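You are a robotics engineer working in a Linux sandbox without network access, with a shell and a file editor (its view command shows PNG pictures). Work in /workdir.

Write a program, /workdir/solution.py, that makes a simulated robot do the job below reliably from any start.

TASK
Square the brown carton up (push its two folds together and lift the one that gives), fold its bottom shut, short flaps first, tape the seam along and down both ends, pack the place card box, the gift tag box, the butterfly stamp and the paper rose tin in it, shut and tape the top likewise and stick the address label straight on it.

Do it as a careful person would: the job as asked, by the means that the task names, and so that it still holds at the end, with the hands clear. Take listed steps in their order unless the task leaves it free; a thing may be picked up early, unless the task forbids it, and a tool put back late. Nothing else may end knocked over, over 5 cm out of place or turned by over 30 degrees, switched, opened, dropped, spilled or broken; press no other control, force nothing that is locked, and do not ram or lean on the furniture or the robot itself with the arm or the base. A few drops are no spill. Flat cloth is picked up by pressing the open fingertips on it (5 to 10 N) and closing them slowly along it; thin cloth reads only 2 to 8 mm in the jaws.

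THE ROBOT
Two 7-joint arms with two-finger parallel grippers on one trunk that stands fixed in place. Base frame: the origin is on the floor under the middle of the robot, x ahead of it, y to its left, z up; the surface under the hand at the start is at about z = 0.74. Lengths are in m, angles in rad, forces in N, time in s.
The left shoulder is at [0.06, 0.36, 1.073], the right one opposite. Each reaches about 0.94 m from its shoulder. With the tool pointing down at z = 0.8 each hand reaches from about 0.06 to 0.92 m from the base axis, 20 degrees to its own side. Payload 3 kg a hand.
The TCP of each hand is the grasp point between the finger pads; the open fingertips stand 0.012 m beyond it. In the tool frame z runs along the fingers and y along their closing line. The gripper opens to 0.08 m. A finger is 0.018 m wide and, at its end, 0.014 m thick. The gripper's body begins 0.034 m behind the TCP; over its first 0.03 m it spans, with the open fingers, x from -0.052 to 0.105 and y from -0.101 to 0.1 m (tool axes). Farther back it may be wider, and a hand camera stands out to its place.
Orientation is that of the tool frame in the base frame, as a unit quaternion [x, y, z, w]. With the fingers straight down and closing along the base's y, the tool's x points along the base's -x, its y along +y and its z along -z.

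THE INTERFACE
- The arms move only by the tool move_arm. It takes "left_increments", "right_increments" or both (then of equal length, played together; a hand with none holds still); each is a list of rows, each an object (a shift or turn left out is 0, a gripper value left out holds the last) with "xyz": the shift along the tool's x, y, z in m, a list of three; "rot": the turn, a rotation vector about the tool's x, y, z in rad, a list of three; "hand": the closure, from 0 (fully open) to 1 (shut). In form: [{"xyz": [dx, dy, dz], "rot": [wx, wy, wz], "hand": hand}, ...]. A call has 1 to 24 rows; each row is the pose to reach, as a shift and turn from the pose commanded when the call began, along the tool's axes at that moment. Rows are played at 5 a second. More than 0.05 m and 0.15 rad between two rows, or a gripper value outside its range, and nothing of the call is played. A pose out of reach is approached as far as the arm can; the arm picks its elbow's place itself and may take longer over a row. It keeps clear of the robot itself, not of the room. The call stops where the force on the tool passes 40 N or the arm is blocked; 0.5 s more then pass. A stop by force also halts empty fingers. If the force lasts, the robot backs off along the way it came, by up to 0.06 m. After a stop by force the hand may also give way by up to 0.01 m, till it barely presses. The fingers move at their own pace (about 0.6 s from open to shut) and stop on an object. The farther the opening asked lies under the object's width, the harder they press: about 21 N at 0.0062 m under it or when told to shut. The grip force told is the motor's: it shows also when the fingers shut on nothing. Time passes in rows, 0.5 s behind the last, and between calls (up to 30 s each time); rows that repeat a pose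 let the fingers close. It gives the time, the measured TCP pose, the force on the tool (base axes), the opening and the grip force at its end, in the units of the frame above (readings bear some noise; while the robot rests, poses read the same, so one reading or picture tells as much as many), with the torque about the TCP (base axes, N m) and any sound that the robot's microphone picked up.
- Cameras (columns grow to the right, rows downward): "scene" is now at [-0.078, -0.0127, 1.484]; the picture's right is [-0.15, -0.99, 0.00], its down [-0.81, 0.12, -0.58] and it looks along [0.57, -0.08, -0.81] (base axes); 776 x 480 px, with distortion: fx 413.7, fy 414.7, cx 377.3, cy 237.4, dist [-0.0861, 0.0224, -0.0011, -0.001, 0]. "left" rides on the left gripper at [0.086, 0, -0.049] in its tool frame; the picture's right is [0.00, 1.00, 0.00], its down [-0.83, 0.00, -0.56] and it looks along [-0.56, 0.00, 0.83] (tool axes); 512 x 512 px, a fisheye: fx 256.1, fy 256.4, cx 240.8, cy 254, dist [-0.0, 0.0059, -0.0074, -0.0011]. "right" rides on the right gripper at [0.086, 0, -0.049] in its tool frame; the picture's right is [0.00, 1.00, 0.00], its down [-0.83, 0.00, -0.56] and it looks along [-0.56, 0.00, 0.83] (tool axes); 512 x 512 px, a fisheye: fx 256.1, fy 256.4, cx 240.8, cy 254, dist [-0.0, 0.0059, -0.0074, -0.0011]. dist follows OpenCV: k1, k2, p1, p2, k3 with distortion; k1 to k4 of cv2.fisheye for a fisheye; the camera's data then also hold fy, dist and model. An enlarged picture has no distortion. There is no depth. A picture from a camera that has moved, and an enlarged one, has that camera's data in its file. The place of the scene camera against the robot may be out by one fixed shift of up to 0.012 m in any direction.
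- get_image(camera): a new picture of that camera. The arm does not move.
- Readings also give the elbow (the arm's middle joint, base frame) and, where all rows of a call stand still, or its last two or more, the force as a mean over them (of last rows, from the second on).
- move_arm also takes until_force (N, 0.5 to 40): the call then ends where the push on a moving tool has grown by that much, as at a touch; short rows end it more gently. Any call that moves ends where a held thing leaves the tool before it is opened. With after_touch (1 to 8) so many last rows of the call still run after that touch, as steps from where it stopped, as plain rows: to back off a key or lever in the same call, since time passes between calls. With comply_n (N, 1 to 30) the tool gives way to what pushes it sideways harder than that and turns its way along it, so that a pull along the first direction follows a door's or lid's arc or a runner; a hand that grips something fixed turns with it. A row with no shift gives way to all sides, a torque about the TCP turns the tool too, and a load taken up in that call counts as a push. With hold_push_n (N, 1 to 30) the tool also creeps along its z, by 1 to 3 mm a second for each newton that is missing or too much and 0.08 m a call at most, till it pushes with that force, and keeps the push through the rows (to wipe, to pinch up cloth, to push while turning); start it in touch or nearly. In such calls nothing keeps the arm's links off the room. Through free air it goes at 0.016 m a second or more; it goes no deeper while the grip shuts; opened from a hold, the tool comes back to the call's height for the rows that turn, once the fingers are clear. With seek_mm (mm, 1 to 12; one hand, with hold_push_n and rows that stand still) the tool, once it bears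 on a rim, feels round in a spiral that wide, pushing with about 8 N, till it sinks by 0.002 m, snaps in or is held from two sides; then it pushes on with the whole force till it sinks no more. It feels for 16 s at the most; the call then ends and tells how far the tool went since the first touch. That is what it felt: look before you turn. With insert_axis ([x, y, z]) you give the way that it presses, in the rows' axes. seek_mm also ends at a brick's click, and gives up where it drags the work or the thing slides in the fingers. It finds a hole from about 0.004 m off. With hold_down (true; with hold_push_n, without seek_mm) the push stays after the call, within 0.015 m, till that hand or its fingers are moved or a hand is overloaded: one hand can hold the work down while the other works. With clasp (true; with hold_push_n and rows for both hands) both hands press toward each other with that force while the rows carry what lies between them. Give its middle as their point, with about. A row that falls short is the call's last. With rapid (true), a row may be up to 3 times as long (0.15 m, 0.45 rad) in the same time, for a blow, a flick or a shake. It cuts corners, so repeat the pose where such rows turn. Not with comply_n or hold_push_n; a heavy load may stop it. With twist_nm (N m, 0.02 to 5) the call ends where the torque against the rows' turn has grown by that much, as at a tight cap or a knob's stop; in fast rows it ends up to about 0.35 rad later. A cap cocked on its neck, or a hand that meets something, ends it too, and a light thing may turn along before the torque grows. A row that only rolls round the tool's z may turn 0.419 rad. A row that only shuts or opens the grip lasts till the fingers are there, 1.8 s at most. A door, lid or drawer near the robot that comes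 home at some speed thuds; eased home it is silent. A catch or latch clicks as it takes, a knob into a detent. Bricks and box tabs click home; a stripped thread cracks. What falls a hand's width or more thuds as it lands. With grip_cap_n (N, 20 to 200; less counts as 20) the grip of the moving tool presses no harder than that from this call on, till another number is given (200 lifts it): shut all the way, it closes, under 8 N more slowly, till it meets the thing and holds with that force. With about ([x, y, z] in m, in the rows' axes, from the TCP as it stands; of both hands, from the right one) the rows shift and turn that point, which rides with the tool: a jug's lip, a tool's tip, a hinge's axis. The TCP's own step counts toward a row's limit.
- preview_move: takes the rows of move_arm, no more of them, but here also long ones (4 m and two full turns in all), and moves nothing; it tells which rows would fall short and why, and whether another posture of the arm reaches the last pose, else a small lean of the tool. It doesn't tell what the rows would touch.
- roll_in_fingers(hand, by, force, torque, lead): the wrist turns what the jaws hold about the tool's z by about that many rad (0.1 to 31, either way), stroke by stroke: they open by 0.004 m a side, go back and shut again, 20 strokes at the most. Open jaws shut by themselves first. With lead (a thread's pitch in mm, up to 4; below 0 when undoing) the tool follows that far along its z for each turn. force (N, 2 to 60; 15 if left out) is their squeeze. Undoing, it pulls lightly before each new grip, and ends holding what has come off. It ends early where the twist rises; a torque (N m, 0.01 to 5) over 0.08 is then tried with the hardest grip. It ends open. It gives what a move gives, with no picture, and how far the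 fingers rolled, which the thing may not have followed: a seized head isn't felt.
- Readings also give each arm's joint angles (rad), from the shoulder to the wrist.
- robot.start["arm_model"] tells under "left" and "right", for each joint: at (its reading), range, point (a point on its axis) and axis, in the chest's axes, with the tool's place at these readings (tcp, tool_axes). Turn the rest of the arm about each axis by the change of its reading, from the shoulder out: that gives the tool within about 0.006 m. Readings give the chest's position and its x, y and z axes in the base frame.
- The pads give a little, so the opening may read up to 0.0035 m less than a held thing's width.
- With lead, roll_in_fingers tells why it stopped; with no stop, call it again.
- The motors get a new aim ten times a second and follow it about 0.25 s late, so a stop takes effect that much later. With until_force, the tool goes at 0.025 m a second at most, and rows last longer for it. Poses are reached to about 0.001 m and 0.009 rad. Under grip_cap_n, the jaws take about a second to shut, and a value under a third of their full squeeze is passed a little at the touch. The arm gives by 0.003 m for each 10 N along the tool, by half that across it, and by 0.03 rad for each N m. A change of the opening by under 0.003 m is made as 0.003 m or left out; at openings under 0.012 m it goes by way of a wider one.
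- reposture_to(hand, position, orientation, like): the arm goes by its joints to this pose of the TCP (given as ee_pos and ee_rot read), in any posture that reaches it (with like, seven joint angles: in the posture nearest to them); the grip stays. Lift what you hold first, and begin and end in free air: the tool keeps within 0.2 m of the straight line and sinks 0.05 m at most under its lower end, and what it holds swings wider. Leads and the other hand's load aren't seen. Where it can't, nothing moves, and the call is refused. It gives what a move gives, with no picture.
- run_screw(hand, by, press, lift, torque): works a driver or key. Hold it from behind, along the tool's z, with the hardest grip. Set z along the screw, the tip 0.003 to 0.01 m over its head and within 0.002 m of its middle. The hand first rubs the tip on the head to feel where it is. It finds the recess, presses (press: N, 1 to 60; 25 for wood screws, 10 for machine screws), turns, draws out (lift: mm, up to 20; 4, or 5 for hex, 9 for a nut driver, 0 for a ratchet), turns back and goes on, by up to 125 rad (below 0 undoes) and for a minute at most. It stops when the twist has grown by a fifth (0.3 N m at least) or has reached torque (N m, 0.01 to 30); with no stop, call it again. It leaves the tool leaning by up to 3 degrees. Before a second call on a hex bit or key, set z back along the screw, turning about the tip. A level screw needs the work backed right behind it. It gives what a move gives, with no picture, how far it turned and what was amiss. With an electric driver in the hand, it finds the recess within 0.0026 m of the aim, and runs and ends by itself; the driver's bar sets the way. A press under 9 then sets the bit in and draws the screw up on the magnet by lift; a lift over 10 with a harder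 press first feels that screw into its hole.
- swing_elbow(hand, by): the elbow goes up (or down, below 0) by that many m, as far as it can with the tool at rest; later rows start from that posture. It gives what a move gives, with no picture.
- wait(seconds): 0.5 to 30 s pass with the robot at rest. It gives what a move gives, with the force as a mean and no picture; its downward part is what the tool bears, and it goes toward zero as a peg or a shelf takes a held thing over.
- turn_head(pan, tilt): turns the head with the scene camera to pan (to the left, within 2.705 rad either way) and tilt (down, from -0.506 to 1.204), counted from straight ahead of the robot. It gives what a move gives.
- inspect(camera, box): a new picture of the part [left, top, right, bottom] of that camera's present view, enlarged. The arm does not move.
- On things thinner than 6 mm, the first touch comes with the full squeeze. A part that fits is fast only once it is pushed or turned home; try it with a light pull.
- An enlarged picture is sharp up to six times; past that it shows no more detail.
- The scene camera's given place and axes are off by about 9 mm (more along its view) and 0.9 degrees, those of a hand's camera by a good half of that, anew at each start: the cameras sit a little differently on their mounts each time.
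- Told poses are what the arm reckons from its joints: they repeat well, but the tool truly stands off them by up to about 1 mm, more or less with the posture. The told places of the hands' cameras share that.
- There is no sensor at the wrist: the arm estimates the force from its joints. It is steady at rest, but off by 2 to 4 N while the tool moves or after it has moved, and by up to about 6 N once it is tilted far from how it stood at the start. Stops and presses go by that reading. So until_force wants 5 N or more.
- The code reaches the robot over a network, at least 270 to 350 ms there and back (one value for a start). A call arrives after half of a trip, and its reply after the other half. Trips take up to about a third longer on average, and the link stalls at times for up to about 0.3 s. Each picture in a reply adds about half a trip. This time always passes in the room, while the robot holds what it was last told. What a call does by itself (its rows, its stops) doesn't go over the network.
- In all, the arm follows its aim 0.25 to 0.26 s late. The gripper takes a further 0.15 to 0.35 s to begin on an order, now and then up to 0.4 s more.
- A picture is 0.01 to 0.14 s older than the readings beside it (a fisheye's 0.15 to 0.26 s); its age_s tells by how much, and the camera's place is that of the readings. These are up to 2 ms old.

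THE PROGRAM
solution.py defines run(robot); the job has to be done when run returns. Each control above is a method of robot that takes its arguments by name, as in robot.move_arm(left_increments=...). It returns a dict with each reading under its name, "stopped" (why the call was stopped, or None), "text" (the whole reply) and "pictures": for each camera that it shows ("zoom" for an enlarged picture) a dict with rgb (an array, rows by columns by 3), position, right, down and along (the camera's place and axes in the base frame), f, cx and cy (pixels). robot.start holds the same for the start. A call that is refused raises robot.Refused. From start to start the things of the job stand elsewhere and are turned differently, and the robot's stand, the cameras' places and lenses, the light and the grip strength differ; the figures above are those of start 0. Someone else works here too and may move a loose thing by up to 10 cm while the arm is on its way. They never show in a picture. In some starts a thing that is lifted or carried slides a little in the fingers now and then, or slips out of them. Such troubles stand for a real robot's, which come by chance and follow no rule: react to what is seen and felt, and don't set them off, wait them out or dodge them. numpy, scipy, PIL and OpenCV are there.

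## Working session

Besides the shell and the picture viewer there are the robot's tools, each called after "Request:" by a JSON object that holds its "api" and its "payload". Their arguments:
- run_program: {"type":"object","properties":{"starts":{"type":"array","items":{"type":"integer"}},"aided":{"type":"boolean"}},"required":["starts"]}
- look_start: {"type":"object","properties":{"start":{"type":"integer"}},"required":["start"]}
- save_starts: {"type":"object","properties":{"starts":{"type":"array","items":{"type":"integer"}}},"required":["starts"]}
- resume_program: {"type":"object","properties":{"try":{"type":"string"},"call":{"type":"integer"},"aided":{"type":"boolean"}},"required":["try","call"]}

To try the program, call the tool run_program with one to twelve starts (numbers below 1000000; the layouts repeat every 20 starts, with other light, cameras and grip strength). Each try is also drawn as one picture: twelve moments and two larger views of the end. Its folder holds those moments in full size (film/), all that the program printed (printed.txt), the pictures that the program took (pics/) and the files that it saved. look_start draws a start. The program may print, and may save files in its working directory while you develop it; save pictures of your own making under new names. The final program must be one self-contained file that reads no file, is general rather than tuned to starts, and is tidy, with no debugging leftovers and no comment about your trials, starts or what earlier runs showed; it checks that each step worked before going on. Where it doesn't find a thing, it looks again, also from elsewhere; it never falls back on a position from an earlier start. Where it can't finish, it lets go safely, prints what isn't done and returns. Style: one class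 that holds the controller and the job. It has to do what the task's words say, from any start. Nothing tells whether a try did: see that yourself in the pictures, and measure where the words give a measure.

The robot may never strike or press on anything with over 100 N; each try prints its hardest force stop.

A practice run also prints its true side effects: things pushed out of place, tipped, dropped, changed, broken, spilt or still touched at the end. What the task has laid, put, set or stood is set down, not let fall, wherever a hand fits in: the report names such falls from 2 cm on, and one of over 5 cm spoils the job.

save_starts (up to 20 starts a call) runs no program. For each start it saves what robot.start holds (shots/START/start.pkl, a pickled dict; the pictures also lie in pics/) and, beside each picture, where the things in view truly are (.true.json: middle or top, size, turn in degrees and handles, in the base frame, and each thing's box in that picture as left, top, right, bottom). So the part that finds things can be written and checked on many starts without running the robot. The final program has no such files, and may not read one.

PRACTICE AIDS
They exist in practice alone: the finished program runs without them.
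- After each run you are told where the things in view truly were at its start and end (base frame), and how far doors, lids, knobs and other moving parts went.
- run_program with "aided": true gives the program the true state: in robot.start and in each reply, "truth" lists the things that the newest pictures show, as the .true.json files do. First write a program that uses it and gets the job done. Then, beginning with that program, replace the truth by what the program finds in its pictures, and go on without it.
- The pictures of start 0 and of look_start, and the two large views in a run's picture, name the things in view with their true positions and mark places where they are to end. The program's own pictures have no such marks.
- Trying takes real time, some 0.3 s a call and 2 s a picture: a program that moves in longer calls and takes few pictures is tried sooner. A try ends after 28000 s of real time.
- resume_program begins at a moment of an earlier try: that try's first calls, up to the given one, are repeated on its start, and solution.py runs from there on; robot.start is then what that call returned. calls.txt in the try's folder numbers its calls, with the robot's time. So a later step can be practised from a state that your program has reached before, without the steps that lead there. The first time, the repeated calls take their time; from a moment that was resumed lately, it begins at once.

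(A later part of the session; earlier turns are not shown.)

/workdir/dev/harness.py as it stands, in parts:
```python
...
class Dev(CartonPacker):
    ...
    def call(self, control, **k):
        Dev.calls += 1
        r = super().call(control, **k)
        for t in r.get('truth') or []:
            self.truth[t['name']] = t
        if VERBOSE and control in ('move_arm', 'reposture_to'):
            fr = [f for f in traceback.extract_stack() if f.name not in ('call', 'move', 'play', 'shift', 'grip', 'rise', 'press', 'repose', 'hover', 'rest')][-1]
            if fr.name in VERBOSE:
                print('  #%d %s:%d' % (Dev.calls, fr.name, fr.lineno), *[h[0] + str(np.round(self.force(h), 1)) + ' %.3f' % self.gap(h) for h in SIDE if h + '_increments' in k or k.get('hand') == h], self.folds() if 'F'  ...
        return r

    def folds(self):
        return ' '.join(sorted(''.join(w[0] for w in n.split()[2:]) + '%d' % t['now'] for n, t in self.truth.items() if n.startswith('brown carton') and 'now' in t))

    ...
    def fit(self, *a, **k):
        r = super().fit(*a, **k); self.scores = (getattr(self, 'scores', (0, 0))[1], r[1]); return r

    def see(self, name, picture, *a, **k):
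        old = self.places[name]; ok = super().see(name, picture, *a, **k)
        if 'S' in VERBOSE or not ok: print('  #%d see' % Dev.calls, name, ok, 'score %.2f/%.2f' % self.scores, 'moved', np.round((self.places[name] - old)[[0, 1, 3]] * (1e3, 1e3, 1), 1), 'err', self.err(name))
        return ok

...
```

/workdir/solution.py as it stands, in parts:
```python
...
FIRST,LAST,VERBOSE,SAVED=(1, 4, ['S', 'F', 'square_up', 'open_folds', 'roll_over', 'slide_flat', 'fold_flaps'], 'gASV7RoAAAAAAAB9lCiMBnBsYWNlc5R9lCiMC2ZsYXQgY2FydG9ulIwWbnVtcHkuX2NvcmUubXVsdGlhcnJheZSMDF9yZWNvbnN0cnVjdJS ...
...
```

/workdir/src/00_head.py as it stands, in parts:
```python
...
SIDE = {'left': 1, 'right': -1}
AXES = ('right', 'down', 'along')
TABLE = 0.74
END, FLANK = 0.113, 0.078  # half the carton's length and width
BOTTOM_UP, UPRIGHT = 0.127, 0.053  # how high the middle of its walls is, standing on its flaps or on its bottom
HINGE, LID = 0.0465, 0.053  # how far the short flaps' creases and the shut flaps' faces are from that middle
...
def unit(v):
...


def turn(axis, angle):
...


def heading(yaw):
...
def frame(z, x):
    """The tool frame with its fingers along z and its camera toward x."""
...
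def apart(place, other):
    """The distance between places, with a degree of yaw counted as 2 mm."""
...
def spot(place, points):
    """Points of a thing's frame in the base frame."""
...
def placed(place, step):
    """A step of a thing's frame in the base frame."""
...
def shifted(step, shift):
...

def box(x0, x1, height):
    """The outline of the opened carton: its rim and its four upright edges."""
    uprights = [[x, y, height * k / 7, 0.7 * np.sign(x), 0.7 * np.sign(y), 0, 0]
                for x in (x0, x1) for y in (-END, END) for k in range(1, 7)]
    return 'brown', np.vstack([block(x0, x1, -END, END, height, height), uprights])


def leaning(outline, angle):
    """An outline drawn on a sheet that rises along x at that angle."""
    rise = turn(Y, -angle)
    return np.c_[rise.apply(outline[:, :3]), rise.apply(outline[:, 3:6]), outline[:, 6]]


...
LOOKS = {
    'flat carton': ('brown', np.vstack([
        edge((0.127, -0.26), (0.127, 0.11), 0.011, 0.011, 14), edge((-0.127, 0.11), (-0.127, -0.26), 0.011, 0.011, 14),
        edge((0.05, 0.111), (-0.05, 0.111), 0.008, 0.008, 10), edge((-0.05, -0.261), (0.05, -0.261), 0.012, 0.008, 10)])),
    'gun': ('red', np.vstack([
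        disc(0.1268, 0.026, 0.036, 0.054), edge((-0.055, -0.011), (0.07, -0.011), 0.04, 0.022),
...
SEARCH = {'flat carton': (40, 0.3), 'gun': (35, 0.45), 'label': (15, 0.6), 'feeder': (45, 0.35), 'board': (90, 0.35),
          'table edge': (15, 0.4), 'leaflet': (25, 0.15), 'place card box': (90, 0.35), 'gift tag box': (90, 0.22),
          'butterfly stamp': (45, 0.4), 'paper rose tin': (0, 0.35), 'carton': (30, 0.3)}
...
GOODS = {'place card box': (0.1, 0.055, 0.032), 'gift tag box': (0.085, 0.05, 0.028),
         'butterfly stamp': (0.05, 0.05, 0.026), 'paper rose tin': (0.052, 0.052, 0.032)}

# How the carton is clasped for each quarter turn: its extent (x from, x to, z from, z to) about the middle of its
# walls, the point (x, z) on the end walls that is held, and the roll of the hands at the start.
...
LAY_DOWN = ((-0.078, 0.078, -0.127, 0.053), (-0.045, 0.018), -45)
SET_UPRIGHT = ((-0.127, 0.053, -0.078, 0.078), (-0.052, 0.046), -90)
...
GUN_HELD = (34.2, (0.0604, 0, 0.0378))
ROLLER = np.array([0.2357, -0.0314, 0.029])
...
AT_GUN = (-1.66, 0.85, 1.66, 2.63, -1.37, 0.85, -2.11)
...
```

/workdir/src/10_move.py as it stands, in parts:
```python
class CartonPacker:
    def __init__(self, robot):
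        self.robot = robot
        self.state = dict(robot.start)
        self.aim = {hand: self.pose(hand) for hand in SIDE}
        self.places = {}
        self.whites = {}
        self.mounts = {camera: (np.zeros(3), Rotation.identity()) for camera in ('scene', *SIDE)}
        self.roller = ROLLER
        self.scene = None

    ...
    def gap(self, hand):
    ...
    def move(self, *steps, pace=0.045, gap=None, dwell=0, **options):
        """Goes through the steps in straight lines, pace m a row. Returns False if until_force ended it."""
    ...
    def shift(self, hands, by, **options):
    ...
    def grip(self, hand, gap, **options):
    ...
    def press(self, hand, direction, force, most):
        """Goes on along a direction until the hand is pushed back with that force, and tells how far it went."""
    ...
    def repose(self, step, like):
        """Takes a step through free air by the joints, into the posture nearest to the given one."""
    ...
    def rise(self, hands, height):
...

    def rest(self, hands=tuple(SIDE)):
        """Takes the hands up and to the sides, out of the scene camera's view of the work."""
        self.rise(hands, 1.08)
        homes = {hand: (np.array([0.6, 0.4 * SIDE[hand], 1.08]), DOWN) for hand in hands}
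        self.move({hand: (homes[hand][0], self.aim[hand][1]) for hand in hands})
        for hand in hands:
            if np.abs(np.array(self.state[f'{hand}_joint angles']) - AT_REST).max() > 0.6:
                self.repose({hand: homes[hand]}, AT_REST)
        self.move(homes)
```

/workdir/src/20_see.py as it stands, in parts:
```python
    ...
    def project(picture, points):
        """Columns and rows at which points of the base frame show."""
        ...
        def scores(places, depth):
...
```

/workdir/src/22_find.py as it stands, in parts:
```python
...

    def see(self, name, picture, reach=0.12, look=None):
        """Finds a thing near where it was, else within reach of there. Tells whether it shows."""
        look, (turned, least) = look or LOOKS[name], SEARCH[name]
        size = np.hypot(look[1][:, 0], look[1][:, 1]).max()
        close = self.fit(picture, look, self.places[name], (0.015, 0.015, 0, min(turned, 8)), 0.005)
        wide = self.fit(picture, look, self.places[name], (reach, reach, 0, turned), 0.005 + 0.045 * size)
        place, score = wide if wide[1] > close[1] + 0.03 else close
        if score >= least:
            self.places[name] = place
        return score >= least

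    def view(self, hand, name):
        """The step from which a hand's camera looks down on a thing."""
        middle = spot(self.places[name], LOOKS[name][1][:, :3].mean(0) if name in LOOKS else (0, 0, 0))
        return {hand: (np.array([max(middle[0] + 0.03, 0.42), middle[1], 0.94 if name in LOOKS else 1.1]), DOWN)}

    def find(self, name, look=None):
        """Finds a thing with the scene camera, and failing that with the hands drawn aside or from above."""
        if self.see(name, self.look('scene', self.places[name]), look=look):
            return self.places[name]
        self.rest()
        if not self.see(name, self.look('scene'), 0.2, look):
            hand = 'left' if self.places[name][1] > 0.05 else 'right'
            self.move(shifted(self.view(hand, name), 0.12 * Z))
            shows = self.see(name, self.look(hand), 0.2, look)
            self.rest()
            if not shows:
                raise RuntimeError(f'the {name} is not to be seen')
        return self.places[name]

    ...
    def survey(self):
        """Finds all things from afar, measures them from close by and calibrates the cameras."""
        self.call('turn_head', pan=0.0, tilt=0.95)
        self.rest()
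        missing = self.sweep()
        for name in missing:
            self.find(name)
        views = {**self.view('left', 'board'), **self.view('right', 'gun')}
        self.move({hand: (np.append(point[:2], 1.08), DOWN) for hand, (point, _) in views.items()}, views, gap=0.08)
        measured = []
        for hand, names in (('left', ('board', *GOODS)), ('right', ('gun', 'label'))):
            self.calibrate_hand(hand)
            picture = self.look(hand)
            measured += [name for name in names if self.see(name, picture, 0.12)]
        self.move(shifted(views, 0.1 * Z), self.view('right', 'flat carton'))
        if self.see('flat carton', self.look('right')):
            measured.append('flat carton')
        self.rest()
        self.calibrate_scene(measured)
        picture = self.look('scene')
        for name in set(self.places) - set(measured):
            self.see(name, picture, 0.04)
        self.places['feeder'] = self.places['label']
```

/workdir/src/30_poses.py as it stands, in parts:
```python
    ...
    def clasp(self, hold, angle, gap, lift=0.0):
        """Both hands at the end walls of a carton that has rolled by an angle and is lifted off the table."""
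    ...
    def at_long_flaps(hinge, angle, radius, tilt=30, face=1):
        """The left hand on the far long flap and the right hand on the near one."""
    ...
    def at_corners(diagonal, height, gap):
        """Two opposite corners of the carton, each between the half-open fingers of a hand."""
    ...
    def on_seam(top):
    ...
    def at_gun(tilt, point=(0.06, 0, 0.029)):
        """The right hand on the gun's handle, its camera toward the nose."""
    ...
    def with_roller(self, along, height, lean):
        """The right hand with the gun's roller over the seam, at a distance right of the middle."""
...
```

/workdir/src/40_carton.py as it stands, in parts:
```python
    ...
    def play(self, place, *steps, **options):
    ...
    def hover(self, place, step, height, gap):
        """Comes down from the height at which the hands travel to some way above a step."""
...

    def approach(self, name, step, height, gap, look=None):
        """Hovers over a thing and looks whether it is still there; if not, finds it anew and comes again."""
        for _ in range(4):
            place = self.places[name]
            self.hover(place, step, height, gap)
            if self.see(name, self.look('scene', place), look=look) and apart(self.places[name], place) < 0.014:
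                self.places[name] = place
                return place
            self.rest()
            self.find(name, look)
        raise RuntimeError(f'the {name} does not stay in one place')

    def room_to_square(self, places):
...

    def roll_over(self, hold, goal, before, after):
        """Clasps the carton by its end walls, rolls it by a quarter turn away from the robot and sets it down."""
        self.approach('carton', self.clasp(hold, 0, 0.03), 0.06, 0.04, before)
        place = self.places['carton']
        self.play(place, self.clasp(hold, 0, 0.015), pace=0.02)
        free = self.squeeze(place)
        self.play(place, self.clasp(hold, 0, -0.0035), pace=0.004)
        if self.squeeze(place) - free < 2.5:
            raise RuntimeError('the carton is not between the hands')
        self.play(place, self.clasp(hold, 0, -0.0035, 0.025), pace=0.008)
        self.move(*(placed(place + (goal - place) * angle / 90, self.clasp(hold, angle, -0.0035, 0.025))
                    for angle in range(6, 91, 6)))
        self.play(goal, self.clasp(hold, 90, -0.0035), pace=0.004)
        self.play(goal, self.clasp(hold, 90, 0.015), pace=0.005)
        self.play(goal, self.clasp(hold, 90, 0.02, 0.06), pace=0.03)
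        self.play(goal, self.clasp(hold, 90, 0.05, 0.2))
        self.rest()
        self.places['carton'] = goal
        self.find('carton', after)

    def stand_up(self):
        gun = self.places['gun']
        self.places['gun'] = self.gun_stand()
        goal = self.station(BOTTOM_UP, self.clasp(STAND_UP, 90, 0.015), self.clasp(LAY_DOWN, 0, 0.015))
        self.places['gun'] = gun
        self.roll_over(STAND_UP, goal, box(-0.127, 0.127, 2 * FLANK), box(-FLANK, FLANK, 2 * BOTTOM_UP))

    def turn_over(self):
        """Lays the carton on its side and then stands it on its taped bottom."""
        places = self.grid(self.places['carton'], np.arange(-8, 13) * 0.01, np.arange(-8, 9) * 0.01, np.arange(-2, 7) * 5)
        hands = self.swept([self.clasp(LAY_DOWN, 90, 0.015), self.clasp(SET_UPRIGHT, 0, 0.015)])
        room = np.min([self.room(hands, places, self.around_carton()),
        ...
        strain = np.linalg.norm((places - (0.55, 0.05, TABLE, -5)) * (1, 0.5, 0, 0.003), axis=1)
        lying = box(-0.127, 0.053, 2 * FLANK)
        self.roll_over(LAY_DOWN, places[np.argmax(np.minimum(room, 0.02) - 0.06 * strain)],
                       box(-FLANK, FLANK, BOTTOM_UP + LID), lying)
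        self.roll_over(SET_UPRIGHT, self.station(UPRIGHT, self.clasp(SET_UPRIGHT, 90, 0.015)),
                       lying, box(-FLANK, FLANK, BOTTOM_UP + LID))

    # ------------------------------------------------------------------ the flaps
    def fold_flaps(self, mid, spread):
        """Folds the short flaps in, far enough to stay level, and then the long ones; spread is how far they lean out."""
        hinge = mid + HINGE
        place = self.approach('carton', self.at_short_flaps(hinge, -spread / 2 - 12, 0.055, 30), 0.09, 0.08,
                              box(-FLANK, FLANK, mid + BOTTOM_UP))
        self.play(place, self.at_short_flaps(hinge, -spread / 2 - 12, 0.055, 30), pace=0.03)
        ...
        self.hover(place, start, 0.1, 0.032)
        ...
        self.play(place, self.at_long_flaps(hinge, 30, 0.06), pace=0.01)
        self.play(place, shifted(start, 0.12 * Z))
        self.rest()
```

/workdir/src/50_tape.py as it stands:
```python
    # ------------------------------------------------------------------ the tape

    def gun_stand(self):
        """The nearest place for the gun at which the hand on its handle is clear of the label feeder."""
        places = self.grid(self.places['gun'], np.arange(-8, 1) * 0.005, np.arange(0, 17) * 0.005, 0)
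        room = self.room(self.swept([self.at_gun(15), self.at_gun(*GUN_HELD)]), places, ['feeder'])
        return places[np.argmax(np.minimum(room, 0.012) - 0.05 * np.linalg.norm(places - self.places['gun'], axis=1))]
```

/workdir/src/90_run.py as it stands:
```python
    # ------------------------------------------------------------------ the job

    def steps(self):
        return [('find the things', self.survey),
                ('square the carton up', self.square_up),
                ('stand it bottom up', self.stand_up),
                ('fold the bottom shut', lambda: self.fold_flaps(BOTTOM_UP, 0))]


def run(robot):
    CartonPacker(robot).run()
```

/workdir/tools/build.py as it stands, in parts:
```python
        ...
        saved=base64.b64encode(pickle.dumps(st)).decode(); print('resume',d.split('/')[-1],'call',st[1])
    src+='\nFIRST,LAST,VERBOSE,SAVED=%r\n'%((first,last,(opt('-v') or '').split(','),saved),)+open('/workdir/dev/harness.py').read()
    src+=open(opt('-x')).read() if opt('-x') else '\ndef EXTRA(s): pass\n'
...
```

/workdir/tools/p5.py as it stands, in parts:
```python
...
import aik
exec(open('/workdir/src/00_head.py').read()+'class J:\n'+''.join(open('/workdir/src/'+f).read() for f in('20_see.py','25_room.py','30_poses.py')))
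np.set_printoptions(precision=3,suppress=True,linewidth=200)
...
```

```bash
cd /workdir; python3 - <<'E'
import re
def sub(f,a,b,n=1):
    s=open('src/'+f).read(); assert a in s,(f,a); open('src/'+f,'w').write(s.replace(a,b) if n==0 else s.replace(a,b,n))
s=open('src/00_head.py').read()
i=s.index('def box('); j=s.index('def leaning(')
s=s[:i]+'''def lying(reach, skew=0.0):
    """The corners of the carton on its side, with its top that far to the right of its base."""
    return np.array([(x, y - skew * k, 2 * FLANK * k) for x in (-BOTTOM_UP, reach) for y in (-END, END) for k in (0, 1)])


def standing(mid, fold):
    """The corners of the standing carton, with its long flaps folded in by an angle."""
    rim = (0.076 * (1 - np.sin(np.radians(fold))), mid + 0.051 + 0.076 * np.cos(np.radians(fold)))
    return np.array([(a * x, b * END, z) for x, z in ((FLANK, 0), (FLANK, mid + LID), rim) for a in (-1, 1) for b in (-1, 1)])


'''+s[j:]
s=s.replace("        self.roller = ROLLER\n","        self.shapes = []\n        self.held = {}\n        self.roller = ROLLER\n")
s=s.replace('''# How the carton is clasped''','''# How each is packed: the hand's pitch, where it grips along the thing, and the thing's x and z in the carton.
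# The hand fits in on the middle line only, and the short flaps swing in beside it, so the things are stacked.
STOWAGE = {'place card box': (30, 0.014, -0.012, 0.003), 'gift tag box': (25, 0, -0.012, 0.035),
           'butterfly stamp': (25, 0, -0.04, 0.063), 'paper rose tin': (10, 0, 0.016, 0.063)}

# How the carton is clasped''')
open('src/00_head.py','w').write(s)

s=open('src/22_find.py').read()
i=s.index('    def see('); j=s.index('    def view(')
s=s[:i]+'''    def silhouette(self, picture, corners):
        """The outline that the carton shows in a picture if it has these corners."""
        place, rows = self.places['carton'], []
        eye = turn(Z, -place[3]).apply(picture['position'] - place[:3])
        ring = corners[cv2.convexHull(np.float32(self.project(picture, spot(place, corners)).T), returnPoints=False).ravel()]
        for start, end in zip(ring, np.roll(ring, -1, axis=0)):
            normal = unit(np.cross(end - start, start - eye))
            normal *= np.sign(normal @ (start - corners.mean(0)))
            count = int(np.linalg.norm(end - start) / 0.012)
            rows += [[*point, *normal, 0] for point in np.linspace(start, end, count + 2)[1:-1]]
        return 'brown', np.array(rows)

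    def see(self, name, picture, reach=0.12):
        """Finds a thing near where it was, else within reach of there. Tells whether it shows."""
        (turned, least), found = SEARCH[name], []
        for look in [self.silhouette(picture, shape) for shape in self.shapes] if name == 'carton' else [LOOKS[name]]:
            size = np.hypot(look[1][:, 0], look[1][:, 1]).max()
            found.append(self.fit(picture, look, self.places[name], (0.015, 0.015, 0, min(turned, 8)), 0.005))
            place, score = self.fit(picture, look, self.places[name], (reach, reach, 0, turned), 0.005 + 0.045 * size)
            found.append((place, score - 0.03))
        place, score = max(found, key=lambda fitted: fitted[1])
        if score >= least:
            self.places[name] = place
        return score >= least

'''+s[j:]
s=s.replace("def find(self, name, look=None)","def find(self, name)").replace(", look=look","").replace("0.2, look)","0.2)")
open('src/22_find.py','w').write(s)

sub('10_move.py','''    def rest(self, hands=tuple(SIDE)):
        """Takes the hands up and to the sides, out of the scene camera's view of the work."""
''','''    def rest(self, hands=tuple(SIDE)):
        """Takes the empty hands up and to the sides, out of the scene camera's view of the work."""
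        hands = [hand for hand in hands if hand not in self.held]
        if not hands:
            return
''')
f='40_carton.py'
sub(f,"def approach(self, name, step, height, gap, look=None)","def approach(self, name, step, height, gap)")
sub(f,", look=look","")
sub(f,"self.find(name, look)","self.find(name)")
sub(f,'''        self.rest()
        self.places['carton'] = np.append(spot(place, (0, -0.05, 0)), place[3])
        self.find('carton', box(-0.127, 0.127, 2 * FLANK))
''','''        self.leave(np.append(spot(place, (0, -0.05, 0)), place[3]),
                   *(lying(BOTTOM_UP, skew) for skew in (0, 0.014, 0.028, 0.042)))

    def leave(self, place, *shapes):
        """Takes the hands away and looks whether the carton has the place and one of the shapes that it should."""
        self.rest()
        self.places['carton'], self.shapes = place, shapes
        if apart(self.find('carton'), place) < 0.007:
            self.places['carton'] = place
''')
sub(f,"def roll_over(self, hold, goal, before, after)","def roll_over(self, hold, goal, shape)")
sub(f,'''        self.approach('carton', self.clasp(hold, 0, 0.03), 0.06, 0.04, before)
        place = self.places['carton']
''','''        place = self.approach('carton', self.clasp(hold, 0, 0.03), 0.06, 0.04)
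''')
sub(f,'''        self.rest()
        self.places['carton'] = goal
        self.find('carton', after)
''','''        self.leave(goal, shape)
''')
sub(f,"box(-0.127, 0.127, 2 * FLANK), box(-FLANK, FLANK, 2 * BOTTOM_UP))","standing(BOTTOM_UP, 0))")
sub(f,'''        lying = box(-0.127, 0.053, 2 * FLANK)
        self.roll_over(LAY_DOWN, places[np.argmax(np.minimum(room, 0.02) - 0.06 * strain)],
                       box(-FLANK, FLANK, BOTTOM_UP + LID), lying)
        self.roll_over(SET_UPRIGHT, self.station(UPRIGHT, self.clasp(SET_UPRIGHT, 90, 0.015)),
                       lying, box(-FLANK, FLANK, BOTTOM_UP + LID))
''','''        self.roll_over(LAY_DOWN, places[np.argmax(np.minimum(room, 0.02) - 0.06 * strain)], lying(LID))
        self.roll_over(SET_UPRIGHT, self.station(UPRIGHT, self.clasp(SET_UPRIGHT, 90, 0.015)), standing(UPRIGHT, 0))

    def turn_round(self, mid):
        """Turns the shut carton end for end, in two goes, between fingers that stand round two opposite corners."""
        station, height = self.places['carton'], mid + LID - 0.025
        for diagonal, yaw, onward in ((1, 100, -80), (-1, 0, 0)):
            place = self.approach('carton', self.at_corners(diagonal, height, 0.014), 0.06, 0.05)
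            goal = station + (0, 0, 0, yaw)
            self.play(place, self.at_corners(diagonal, height, 0.014), pace=0.02)
            self.play(place, self.at_corners(diagonal, height, 0.0005), pace=0.004)
            self.move(*(placed(place + (goal - place) * k / 20, self.at_corners(diagonal, height, 0.0005))
                        for k in range(1, 21)))
            self.play(goal, self.at_corners(diagonal, height, 0.014), pace=0.004)
            self.play(goal, self.at_corners(diagonal, height + 0.06, 0.014), pace=0.02)
            self.leave(station + (0, 0, 0, onward), *self.shapes)
''')
sub(f,''', 0.09, 0.08,
                              box(-FLANK, FLANK, mid + BOTTOM_UP))''',", 0.09, 0.08)")
sub(f,"-spread / 2 - 12","-14",0)
sub(f,'''        self.play(place, shifted(start, 0.12 * Z))
        self.rest()
''','''        self.play(place, shifted(start, 0.12 * Z))
        self.leave(place, standing(mid, 42))

    def spread_flaps(self):
        """Bends the long top flaps outward, so that a hand fits in between."""
        hinge = UPRIGHT + HINGE
        start = self.at_long_flaps(hinge, 14, 0.06, face=-1)
        place = self.approach('carton', start, 0.08, 0.032)
        self.play(place, start, pace=0.02)
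        self.play(place, *(self.at_long_flaps(hinge, angle, 0.06, 30 + angle / 4, -1) for angle in range(0, -91, -15)),
                  pace=0.007)
        self.play(place, *(self.at_long_flaps(hinge, angle, 0.06, 10, -1) for angle in (-65, -40, -15)), pace=0.01)
        self.leave(place, standing(UPRIGHT, -44))
''')
open('src/50_tape.py','a').write('''
    def close_in(self, name, step, gap):
        """Hovers over a thing until the hand's camera shows it right below; step gives the grasp for its place."""
        for _ in range(5):
            place = self.places[name]
            hand, = step(place)
            self.hover(place, step(place), 0.09, gap)
            if not self.see(name, self.look(hand)):
                self.rest()
                self.find(name)
            elif apart(self.places[name], place) < 0.012:
                return self.places[name], step(place)
        raise RuntimeError(f'the {name} does not stay in one place')

    def grasp_gun(self, step):
        self.rise(['right'], 1.05)
        self.repose(placed(self.places['gun'], shifted(step, 0.26 * Z)), AT_GUN)
        place, _ = self.close_in('gun', lambda place: step, 0.048)
        self.play(place, shifted(step, 0.04 * Z))
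        self.play(place, step, pace=0.008)
        self.grip('right', 0)
        if not 0.015 < self.gap('right') < 0.026:
            raise RuntimeError('the handle of the gun is not in the fingers')
        return place

    def slide_gun(self, goal):
        """Slides the gun over the table, held by the top of its handle so that the hand clears the label feeder."""
        step = self.at_gun(0, (0.04, 0, 0.047))
        self.grasp_gun(step)
        self.play(goal, step, pace=0.006)
        self.grip('right', 0.048)
        self.shift(['right'], 0.06 * Z)
        self.places['gun'] = goal

    def take_gun(self):
        """Lifts the gun slowly: it sinks in the fingers until its handle rests against the palm."""
        self.grasp_gun(self.at_gun(15))
        self.held['right'] = 'gun'
        self.shift(['right'], 0.1 * Z, pace=0.006)
        self.rise(['right'], 1.05)

    def put_gun_down(self):
        place, step = self.places['gun'], self.at_gun(*GUN_HELD)
        self.hover(place, step, 0.04, None)
        self.play(place, shifted(step, 0.008 * Z), pace=0.008)
        self.play(place, shifted(step, -0.002 * Z), pace=0.002)
        self.grip('right', 0.048)
        del self.held['right']
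        self.shift(['right'], self.aim['right'][1].apply(-0.06 * Z), pace=0.02)

    def stroke(self, place, top):
        """Rolls tape from the middle of the seam to its right end and on down the end wall."""
        def roll(*rows, **options):
            self.play(place, *(self.with_roller(along, top + height, lean) for along, height, lean in rows), **options)

        roll((0.15, 0.08, 45), (-0.012, 0.04, 30))
        roll((-0.012, 0.017, 30), pace=0.006)
        level = 0.017 - self.press('right', -Z, 7.5, 0.025)
        roll((0.04, level, 35), pace=0.01)
        roll((0.08, level, 43), pace=0.01)
        roll((0.111, level, 50), pace=0.01)
        roll((0.119, level + 0.001, 65), (0.125, level, 80), (0.129, level - 0.004, 80), (0.129, level - 0.011, 80), pace=0.004)
        wall = 0.129 - self.press('right', heading(place[3] + 90), 6, 0.022)
        roll((wall, level - 0.035, 80), pace=0.005)
        roll((wall, level - 0.06, 80), pace=0.005)
        roll((wall + 0.01, level - 0.06, 80), pace=0.005)
        roll((0.24, 0.01, 70))

    def tape_half(self, mid):
        top = mid + LID
        self.take_gun()
        place = self.approach('carton', self.on_seam(top), 0.11, 0.064)
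        self.play(place, self.on_seam(top + 0.025), pace=0.01)
        self.play(place, self.on_seam(top + 0.008), pace=0.004)
        self.stroke(place, top)
        self.put_gun_down()
        self.play(place, self.on_seam(top + 0.07), pace=0.01)
        self.leave(place, standing(mid, 90))

    def tape(self, mid):
        """The arm can roll tape toward the right only, so the carton is turned for the second half of the seam."""
        if apart(self.gun_stand(), self.places['gun']) > 0.006:
            self.slide_gun(self.gun_stand())
        self.tape_half(mid)
        self.turn_round(mid)
        self.tape_half(mid)
''')
open('src/60_pack.py','w').write('''
    # ------------------------------------------------------------------ the goods

    def at_goods(self, name, place):
        """The grasp on a thing that turns the wrist least and is within reach, in the thing's frame."""
        (length, width, height), (pitch, along, *_) = GOODS[name], STOWAGE[name]
        grasp = {'left': (np.array([along, 0, height - 0.003]), turn(Y, -pitch) * frame(-Z, X))}
        options = []
        for yaw in range(0, 360, 180 if length > width else 90 if SEARCH[name][0] else 15):
            step, azimuth = placed(np.array([0, 0, 0, yaw]), grasp), (place[3] + yaw + 15) % 360 - 15
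            point, attitude = placed(place, step)['left']
            stretch = np.linalg.norm(point - attitude.apply(0.207 * Z) - SHOULDER)
            options.append((abs(azimuth - 165) + 200 * (azimuth > 256) + 4000 * max(stretch - 0.76, 0), yaw, step))
        return grasp, min(options)[2]

    def pack(self, name):
        width, (_, _, x, z) = GOODS[name][1], STOWAGE[name]
        place, step = self.close_in(name, lambda place: self.at_goods(name, place)[1], width + 0.02)
        self.play(place, shifted(step, 0.04 * Z))
        self.play(place, step, pace=0.008)
        self.grip('left', 0)
        if abs(self.gap('left') - width) > 0.006:
            raise RuntimeError(f'the {name} is not in the fingers')
        self.held['left'] = name
        self.shift(['left'], 0.04 * Z, pace=0.01)
        stowed = placed(np.array([x, 0, z, 180]), self.at_goods(name, place)[0])
        carton = self.approach('carton', stowed, 0.2 - z, None)
        self.play(carton, shifted(stowed, 0.012 * Z), pace=0.015)
        self.play(carton, shifted(stowed, -0.002 * Z), pace=0.002, until_force=6)
        self.grip('left', width + 0.012)
        del self.held['left'], self.places[name]
        self.shift(['left'], 0.03 * Z, pace=0.01)
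        self.rise(['left'], 1.05)
''')
sub('00_head.py',"TABLE = 0.74\n","TABLE = 0.74\nSHOULDER = np.array([0.06, 0.36, 1.073])  # the left one\n")
sub('90_run.py','''lambda: self.fold_flaps(BOTTOM_UP, 0))]''','''lambda: self.fold_flaps(BOTTOM_UP, 0)),
                ('tape the bottom', lambda: self.tape(BOTTOM_UP)),
                ('turn the carton over', self.turn_over),
                ('spread the top flaps', self.spread_flaps),
                *((f'pack the {name}', lambda name=name: self.pack(name)) for name in GOODS),
                ('fold the top shut', lambda: self.fold_flaps(UPRIGHT, 44)),
                ('tape the top', lambda: self.tape(UPRIGHT))]''')
s=open('dev/harness.py').read()
s=s.replace("self.scores = (getattr(self, 'scores', (0, 0))[1], r[1]); return r","self.scores = getattr(self, 'scores', []) + [r[1]]; return r").replace("old = self.places[name]; ok","old = self.places[name]; self.scores = []; ok").replace("'score %.2f/%.2f' % self.scores","'score %.2f/%.2f' % (max(self.scores[::2]), max(self.scores[1::2]))")
s=s.replace("'hover', 'rest')","'hover', 'rest', 'roll')").replace("if fr.name in VERBOSE:","if fr.name in VERBOSE and not any(f.name in ('rest', 'hover') for f in traceback.extract_stack()):")
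s=s.replace("if n.startswith('brown carton') and 'now' in t))","if n.startswith('brown carton') and 'now' in t and abs(t['now']) >= 1 and 'left wall' not in n and 'back wall' not in n))")
open('dev/harness.py','w').write(s)
E
cat > dev/x2.py <<'E'
def EXTRA(s):
    s.look('scene', s.places['carton'])
E
python3 tools/build.py 1 5 -r 054 -v S,F,fold_flaps,stroke,tape_half,take_gun,put_gun_down,grasp_gun,turn_round,slide_gun -x dev/x2.py
```

```text
resume 054_start7 call 19
```

Request:
{"api": "resume_program", "payload": {"try": "054_start7", "call": 19, "aided": true}}

```text
start 7: the program ran to its end; ended at 53 s after 9 calls; force stops 0; side effects: none; picture: runs/059_start7/film.png
truly, at the start (base frame, m): brown carton middle [0.51, 0.07, 0.742], turned -90.0 degrees; place card box middle [0.523, 0.368, 0.762], turned 101.0 degrees; brown carton inside top [0.465, 0.07, 0.818], turned -90.0 degrees; gift tag box middle [0.502, 0.46, 0.76], turned 101.0 degrees; butterfly stamp middle [0.653, 0.393, 0.759], turned 106.0 degrees; paper rose tin middle [0.635, 0.486, 0.762], turned 101.0 degrees; address label middle [0.544, -0.435, 0.815], turned -90.0 degrees; carton leaflet middle [0.83, -0.02, 0.873], turned -90.0 degrees; brown carton back top flap middle [0.599, -0.08, 0.751], turned to 0.0 degrees (shut 90.0, open 0.0); brown carton back wall middle [0.51, -0.08, 0.751], turned to 178.0 degrees (shut 90.0, open 0.0); red parcel tape gun middle [0.53, -0.29, 0.769], turned 0.0 degrees; order board middle [0.575, 0.426, 0.743], turned 101.0 degrees; brown carton front top flap middle [0.599, 0.07, 0.742], turned to 0.0 degrees (shut 90.0, open 0.0); brown carton back bottom flap middle [0.421, -0.08, 0.751], turned to 0.0 degrees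 (shut 90.0, open 0.0); brown carton left top flap middle [0.595, 0.105, 0.748], turned to 0.0 degrees (shut 90.0, open 0.0); brown carton left bottom flap middle [0.425, 0.105, 0.748], turned to 0.0 degrees (shut 90.0, open 0.0)
truly, at the end (base frame, m): brown carton middle [0.501, 0.099, 0.742], turned -90.0 degrees; place card box middle [0.523, 0.368, 0.762], turned 101.0 degrees; brown carton inside top [0.456, 0.099, 0.818], turned -90.0 degrees; gift tag box middle [0.502, 0.46, 0.76], turned 101.0 degrees; butterfly stamp middle [0.653, 0.393, 0.759], turned 106.0 degrees; paper rose tin middle [0.635, 0.486, 0.762], turned 101.0 degrees; brown carton left wall middle [0.501, 0.134, 0.748], turned to 2.0 degrees (shut 90.0, open 0.0); brown carton back wall middle [0.501, -0.051, 0.751], turned to 178.0 degrees (shut 90.0, open 0.0); brown carton right bottom flap middle [0.416, -0.087, 0.744], turned to -0.0 degrees (shut 90.0, open 0.0); brown carton left top flap middle [0.586, 0.134, 0.748], turned to 0.0 degrees (shut 90.0, open 0.0); brown carton left bottom flap middle [0.416, 0.134, 0.748], turned to 0.0 degrees (shut 90.0, open 0.0); brown carton back bottom flap middle [0.412, -0.051, 0.751], turned to 0.0 degrees (shut 90.0, open 0.0); brown carton back top flap middle [0.59, -0.051, 0.751], turned to 0.0 degrees (shut 90.0, open 0.0); brown carton front top flap middle [0.59, 0.099, 0.742], turned to 0.1 degrees (shut 90.0, open 0.0); brown carton front bottom flap middle [0.412, 0.098, 0.742], turned to 0.1 degrees (shut 90.0, open 0.0); red parcel tape gun middle [0.53, -0.29, 0.769], turned 0.0 degrees
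truly, parts that move: brown carton back top flap turns from 90 (shut) to 0 (open) degrees: 0 at the start, 0 to 0 on the way, 0 at the end; brown carton back wall turns from 90 (shut) to 0 (open) degrees: 178 at the start, 178 to 178 on the way, 178 at the end; brown carton front top flap turns from 90 (shut) to 0 (open) degrees: 0 at the start, 0 to 0.1 on the way, 0.1 at the end; brown carton back bottom flap turns from 90 (shut) to 0 (open) degrees: 0 at the start, 0 to 0 on the way, 0 at the end; brown carton left top flap turns from 90 (shut) to 0 (open) degrees: 0 at the start, 0 to 0 on the way, 0 at the end; brown carton left bottom flap turns from 90 (shut) to 0 (open) degrees: 0 at the start, 0 to 0 on the way, 0 at the end; brown carton right top flap turns from 90 (shut) to 0 (open) degrees: -0 at the start, -0 to -0 on the way, -0 at the end; brown carton right wall turns from 90 (shut) to 0 (open) degrees: 2 at the start, 2 to 2 on the way, 2 at the end
  #23 see flat carton True score 0.42/0.41 moved [-1.9 -0.6  1.9] err flat c -0.9 -3.4 1.1
FAILED at call 27
    self.slide_flat()
    ~~~~~~~~~~~~~~~^^
  File "solution.py", line 666, in slide_flat
    self.rest()
    ~~~~~~~~~^^
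  File "solution.py", line 280, in rest
    hands = [hand for hand in hands if hand not in self.held]
                                                   ^^^^^^^^^
AttributeError: 'Dev' object has no attribute 'held'

left [0.503 0.196 0.776] [ 1.8  0.1 -2.6] [-1.96 -0.57  2.45  2.39  0.9   0.45  1.28]
right [ 0.498 -0.137  0.781] [0.3 0.3 1.9] [-1.88 -0.58  2.46  2.34  0.84  0.48  1.46]
time_s: 52.0
left_ee_pos: [0.5026, 0.1959, 0.7756]
left_ee_rot: [-0.703, 0.711, 0.001, 0.001]
left_force: [1.8, 0.1, -2.6]
left_ft_torque: [-0.15, 0.03, -0.02]
left_finger_gap: 0.0
left_gripper_force: 18.5
left_joint angles: [-1.963, -0.567, 2.449, 2.393, 0.895, 0.452, 1.285]
left_elbow: [0.1939, 0.
```

```bash
cd /workdir; grep -n "self.roller = " src/*.py; sed -i 's/^        self.roller = ROLLER$/        self.shapes = []\n        self.held = {}\n        self.roller = ROLLER/' src/10_move.py; grep -c "self.held = " src/*.py; python3 tools/build.py 1 5 -r 054 -v S,F,fold_flaps,stroke,tape_half,take_gun,put_gun_down,grasp_gun,turn_round,slide_gun -x dev/x2.py
```

```text
src/10_move.py:10:        self.roller = ROLLER
src/00_head.py:0
src/10_move.py:1
src/20_see.py:0
src/22_find.py:0
src/25_room.py:0
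src/30_poses.py:0
src/40_carton.py:0
src/50_tape.py:0
src/60_pack.py:0
src/90_run.py:0
resume 054_start7 call 19
```

Request:
{"api": "resume_program", "payload": {"try": "054_start7", "call": 19, "aided": true}}

```text
start 7: the program ran to its end; ended at 261 s after 131 calls; force stops 0; side effects: none; picture: runs/060_start7/film.png
truly, at the start (base frame, m): brown carton middle [0.51, 0.07, 0.742], turned -90.0 degrees; place card box middle [0.523, 0.368, 0.762], turned 101.0 degrees; brown carton inside top [0.465, 0.07, 0.818], turned -90.0 degrees; gift tag box middle [0.502, 0.46, 0.76], turned 101.0 degrees; butterfly stamp middle [0.653, 0.393, 0.759], turned 106.0 degrees; paper rose tin middle [0.635, 0.486, 0.762], turned 101.0 degrees; address label middle [0.544, -0.435, 0.815], turned -90.0 degrees; carton leaflet middle [0.83, -0.02, 0.873], turned -90.0 degrees; brown carton back top flap middle [0.599, -0.08, 0.751], turned to 0.0 degrees (shut 90.0, open 0.0); brown carton back wall middle [0.51, -0.08, 0.751], turned to 178.0 degrees (shut 90.0, open 0.0); red parcel tape gun middle [0.53, -0.29, 0.769], turned 0.0 degrees; order board middle [0.575, 0.426, 0.743], turned 101.0 degrees; brown carton front top flap middle [0.599, 0.07, 0.742], turned to 0.0 degrees (shut 90.0, open 0.0); brown carton back bottom flap middle [0.421, -0.08, 0.751], turned to 0.0 degrees (shut 90.0, open 0.0); brown carton left top flap middle [0.595, 0.105, 0.748], turned to 0.0 degrees (shut 90.0, open 0.0); brown carton left bottom flap middle [0.425, 0.105, 0.748], turned to 0.0 degrees (shut 90.0, open 0.0)
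truly, at the end (base frame, m): brown carton middle [0.532, 0.115, 0.742], turned -98.0 degrees; place card box middle [0.523, 0.368, 0.762], turned 101.0 degrees; brown carton inside top [0.488, 0.121, 0.818], turned -98.0 degrees; gift tag box middle [0.502, 0.46, 0.76], turned 101.0 degrees; butterfly stamp middle [0.653, 0.393, 0.759], turned 106.0 degrees; paper rose tin middle [0.635, 0.486, 0.762], turned 101.0 degrees; address label middle [0.544, -0.435, 0.815], turned -90.0 degrees; label feeder middle [0.57, -0.435, 0.777], turned -90.0 degrees; red parcel tape gun middle [0.53, -0.29, 0.769], turned 0.0 degrees; order board middle [0.575, 0.426, 0.743], turned 101.0 degrees; brown carton left wall middle [0.54, 0.164, 0.788], turned to 34.9 degrees (shut 90.0, open 0.0); brown carton left top flap middle [0.624, 0.151, 0.788], turned to 0.0 degrees (shut 90.0, open 0.0); brown carton left bottom flap middle [0.456, 0.176, 0.788], turned to 0.5 degrees (shut 90.0, open 0.0); brown carton right top flap middle [0.591, -0.068, 0.785], turned to -0.0 degrees (shut 90.0, open 0.0)
truly, parts that move: brown carton back top flap turns from 90 (shut) to 0 (open) degrees: 0 at the start, 0 to 0.1 on the way, 0.1 at the end; brown carton back wall turns from 90 (shut) to 0 (open) degrees: 178 at the start, 78 to 178 on the way, 145.1 at the end; brown carton front top flap turns from 90 (shut) to 0 (open) degrees: 0 at the start, 0 to 1.2 on the way, 1.2 at the end; brown carton back bottom flap turns from 90 (shut) to 0 (open) degrees: 0 at the start, -1.4 to 0 on the way, -0.8 at the end; brown carton left top flap turns from 90 (shut) to 0 (open) degrees: 0 at the start, 0 to 0 on the way, 0 at the end; brown carton left bottom flap turns from 90 (shut) to 0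 (open) degrees: 0 at the start, 0 to 7 on the way, 0.5 at the end; brown carton right top flap turns from 90 (shut) to 0 (open) degrees: -0 at the start, -0 to -0 on the way, -0 at the end; brown carton right wall turns from 90 (shut) to 0 (open) degrees: 2 at the start, 2 to 102 on the way, 34.9 at the end
6/0.36 moved [-22.8   9.7   5. ] err carton -36.3 5.7 -2.0
== 3 stand it bottom up: call 81 t 163 [  0.487   0.06    0.74  -10.039] fbf-2 ftf1 rw34 carton -36.3 5.7 -2.0
  #85 see carton False score 0.12/0.24 moved [0. 0. 0.] err carton -36.3 5.7 -2.0
  #89 see carton False score 0.12/0.22 moved [0. 0. 0.] err carton -36.3 5.7 -2.0
  #93 see carton False score 0.13/0.28 moved [0. 0. 0.] err carton -36.3 5.7 -2.0
  #95 see carton True score 0.42/0.42 moved [-5.3  3.8  1. ] err carton -41.6 9.4 -1.0
  #102 see carton False score 0.11/0.30 moved [0. 0. 0.] err carton -41.6 9.4 -1.0
  #106 see carton False score 0.12/0.31 moved [0. 0. 0.] err carton -41.6 9.4 -1.0
  #110 see carton False score 0.13/0.28 moved [0. 0. 0.] err carton -41.6 9.4 -1.0
  #112 see carton True score 0.42/0.42 moved [-4.7  0.9  1.4] err carton -46.3 10.4 0.4
  #119 see carton False score 0.11/0.23 moved [0. 0. 0.] err carton -46.3 10.4 0.4
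  #123 see carton False score 0.12/0.26 moved [0. 0. 0.] err carton -46.3 10.4 0.4
  #127 see carton False score 0.13/0.28 moved [0. 0. 0.] err carton -46.3 10.4 0.4
  #129 see carton True score 0.40/0.40 moved [-0.9  0.3 -1. ] err carton -47.2 10.7 -0.6
  #136 see carton False score 0.12/0.22 moved [0. 0. 0.] err carton -47.2 10.7 -0.6
  #140 see carton False score 0.12/0.23 moved [0. 0. 0.] err carton -47.2 10.7 -0.6
  #144 see carton False score 0.13/0.28 moved [0. 0. 0.] err carton -47.2 10.7 -0.6
  #146 see carton True score 0.45/0.43 moved [0.9 0.  0.5] err carton -46.3 10.7 -0.1
FAILED at call 149
    ~~~~^^
  File "solution.py", line 948, in <lambda>
    ('fold the bottom shut', lambda: self.fold_flaps(BOTTOM_UP, 0)),
                                     ~~~~~~~~~~~~~~~^^^^^^^^^^^^^^
  File "solution.py", line 789, in fold_flaps
    place = self.approach('carton', self.at_short_flaps(hinge, -14, 0.055, 30), 0.09, 0.08)
  File "solution.py", line 644, in approach
    raise RuntimeError(f'the {name} does not stay in one place')
RuntimeError: the carton does not stay in one place

left [0.6  0.4  1.08] [-0.2 -1.7 -1.3] [-1.55  0.68  1.72  2.03 -0.7   1.31  0.42]
right [ 0.601 -0.401  1.081] [-0.2  1.3  2. ] [-1.53  0.74  1.73  2.02 -0.76  1.35  0.46]
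time_s: 260.7
left_ee_pos: [0.6, 0.4004, 1.0803]
left_ee_rot: [0.0, 1.0, 0.0, 0.0]
left_force: [-0.2, -1.7, -1.3]
left_mean force: [-0.2, -1.76, -1.28]
left_ft_torque: [0.09, -0.02, 0.09]
left_finger_gap: 0.0801
left_gripper_force: 0.0
left_joint angles: [-1.552, 0.677, 1.717, 2.028, -0.698, 1.307,
```

```bash
cd /workdir; head -12 runs/060_start7/printed.txt | cut -c1-200; sed -n 20,62p runs/060_start7/calls.txt | cut -c1-150 | awk 'NR>18' 
```

```text
  #23 see flat carton True score 0.41/0.41 moved [-1.9 -0.6  1.9] err flat c -0.9 -3.4 1.1
  #33 see flat carton True score 0.60/0.60 moved [-1.9 -1.9  0.5] err flat c -1.9 -3.7 -0.2
  #37 see flat carton True score 0.57/0.59 moved [ 0.  -0.3  0. ] err flat c -1.9 -4.0 -0.2
  #54 see carton True score 0.23/0.44 moved [-58.9 -37.9   0.1] err carton -58.0 -44.6 -0.1
== 2 square the carton up: call 54 t 114 [ 0.44   0.007  0.74  -0.068] rw42 carton -58.0 -44.6 -0.1
  #58 see carton True score 0.44/0.28 moved [-0.3  0.3  0.1] err carton -58.3 -44.3 0.0
  #72 see carton False score 0.05/0.25 moved [0. 0. 0.] err carton -13.5 -4.0 -7.0
  #76 see carton False score 0.06/0.28 moved [0. 0. 0.] err carton -13.5 -4.0 -7.0
  #78 see carton True score 0.36/0.36 moved [-22.8   9.7   5. ] err carton -36.3 5.7 -2.0
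== 3 stand it bottom up: call 81 t 163 [  0.487   0.06    0.74  -10.039] fbf-2 ftf1 rw34 carton -36.3 5.7 -2.0
  #85 see carton False score 0.12/0.24 moved [0. 0. 0.] err carton -36.3 5.7 -2.0
  #89 see carton False score 0.12/0.22 moved [0. 0. 0.] err carton -36.3 5.7 -2.0
38 76.2 s move_arm
39 77.8 s move_arm
40 79.4 s move_arm
41 83.6 s move_arm
42 87.7 s move_arm
43 89.7 s move_arm
44 91.8 s move_arm
45 95.0 s move_arm
46 98.9 s move_arm
47 100.5 s move_arm
48 101.9 s move_arm
49 103.5 s move_arm
50 106.5 s move_arm
51 109.2 s reposture_to
52 111.7 s reposture_to
53 113.5 s move_arm
54 113.9 s inspect
55 115.8 s move_arm
56 119.8 s move_arm
57 121.2 s move_arm
58 121.6 s inspect
59 124.2 s move_arm
60 126.0 s move_arm
61 127.6 s move_arm
62 131.7 s move_arm
```

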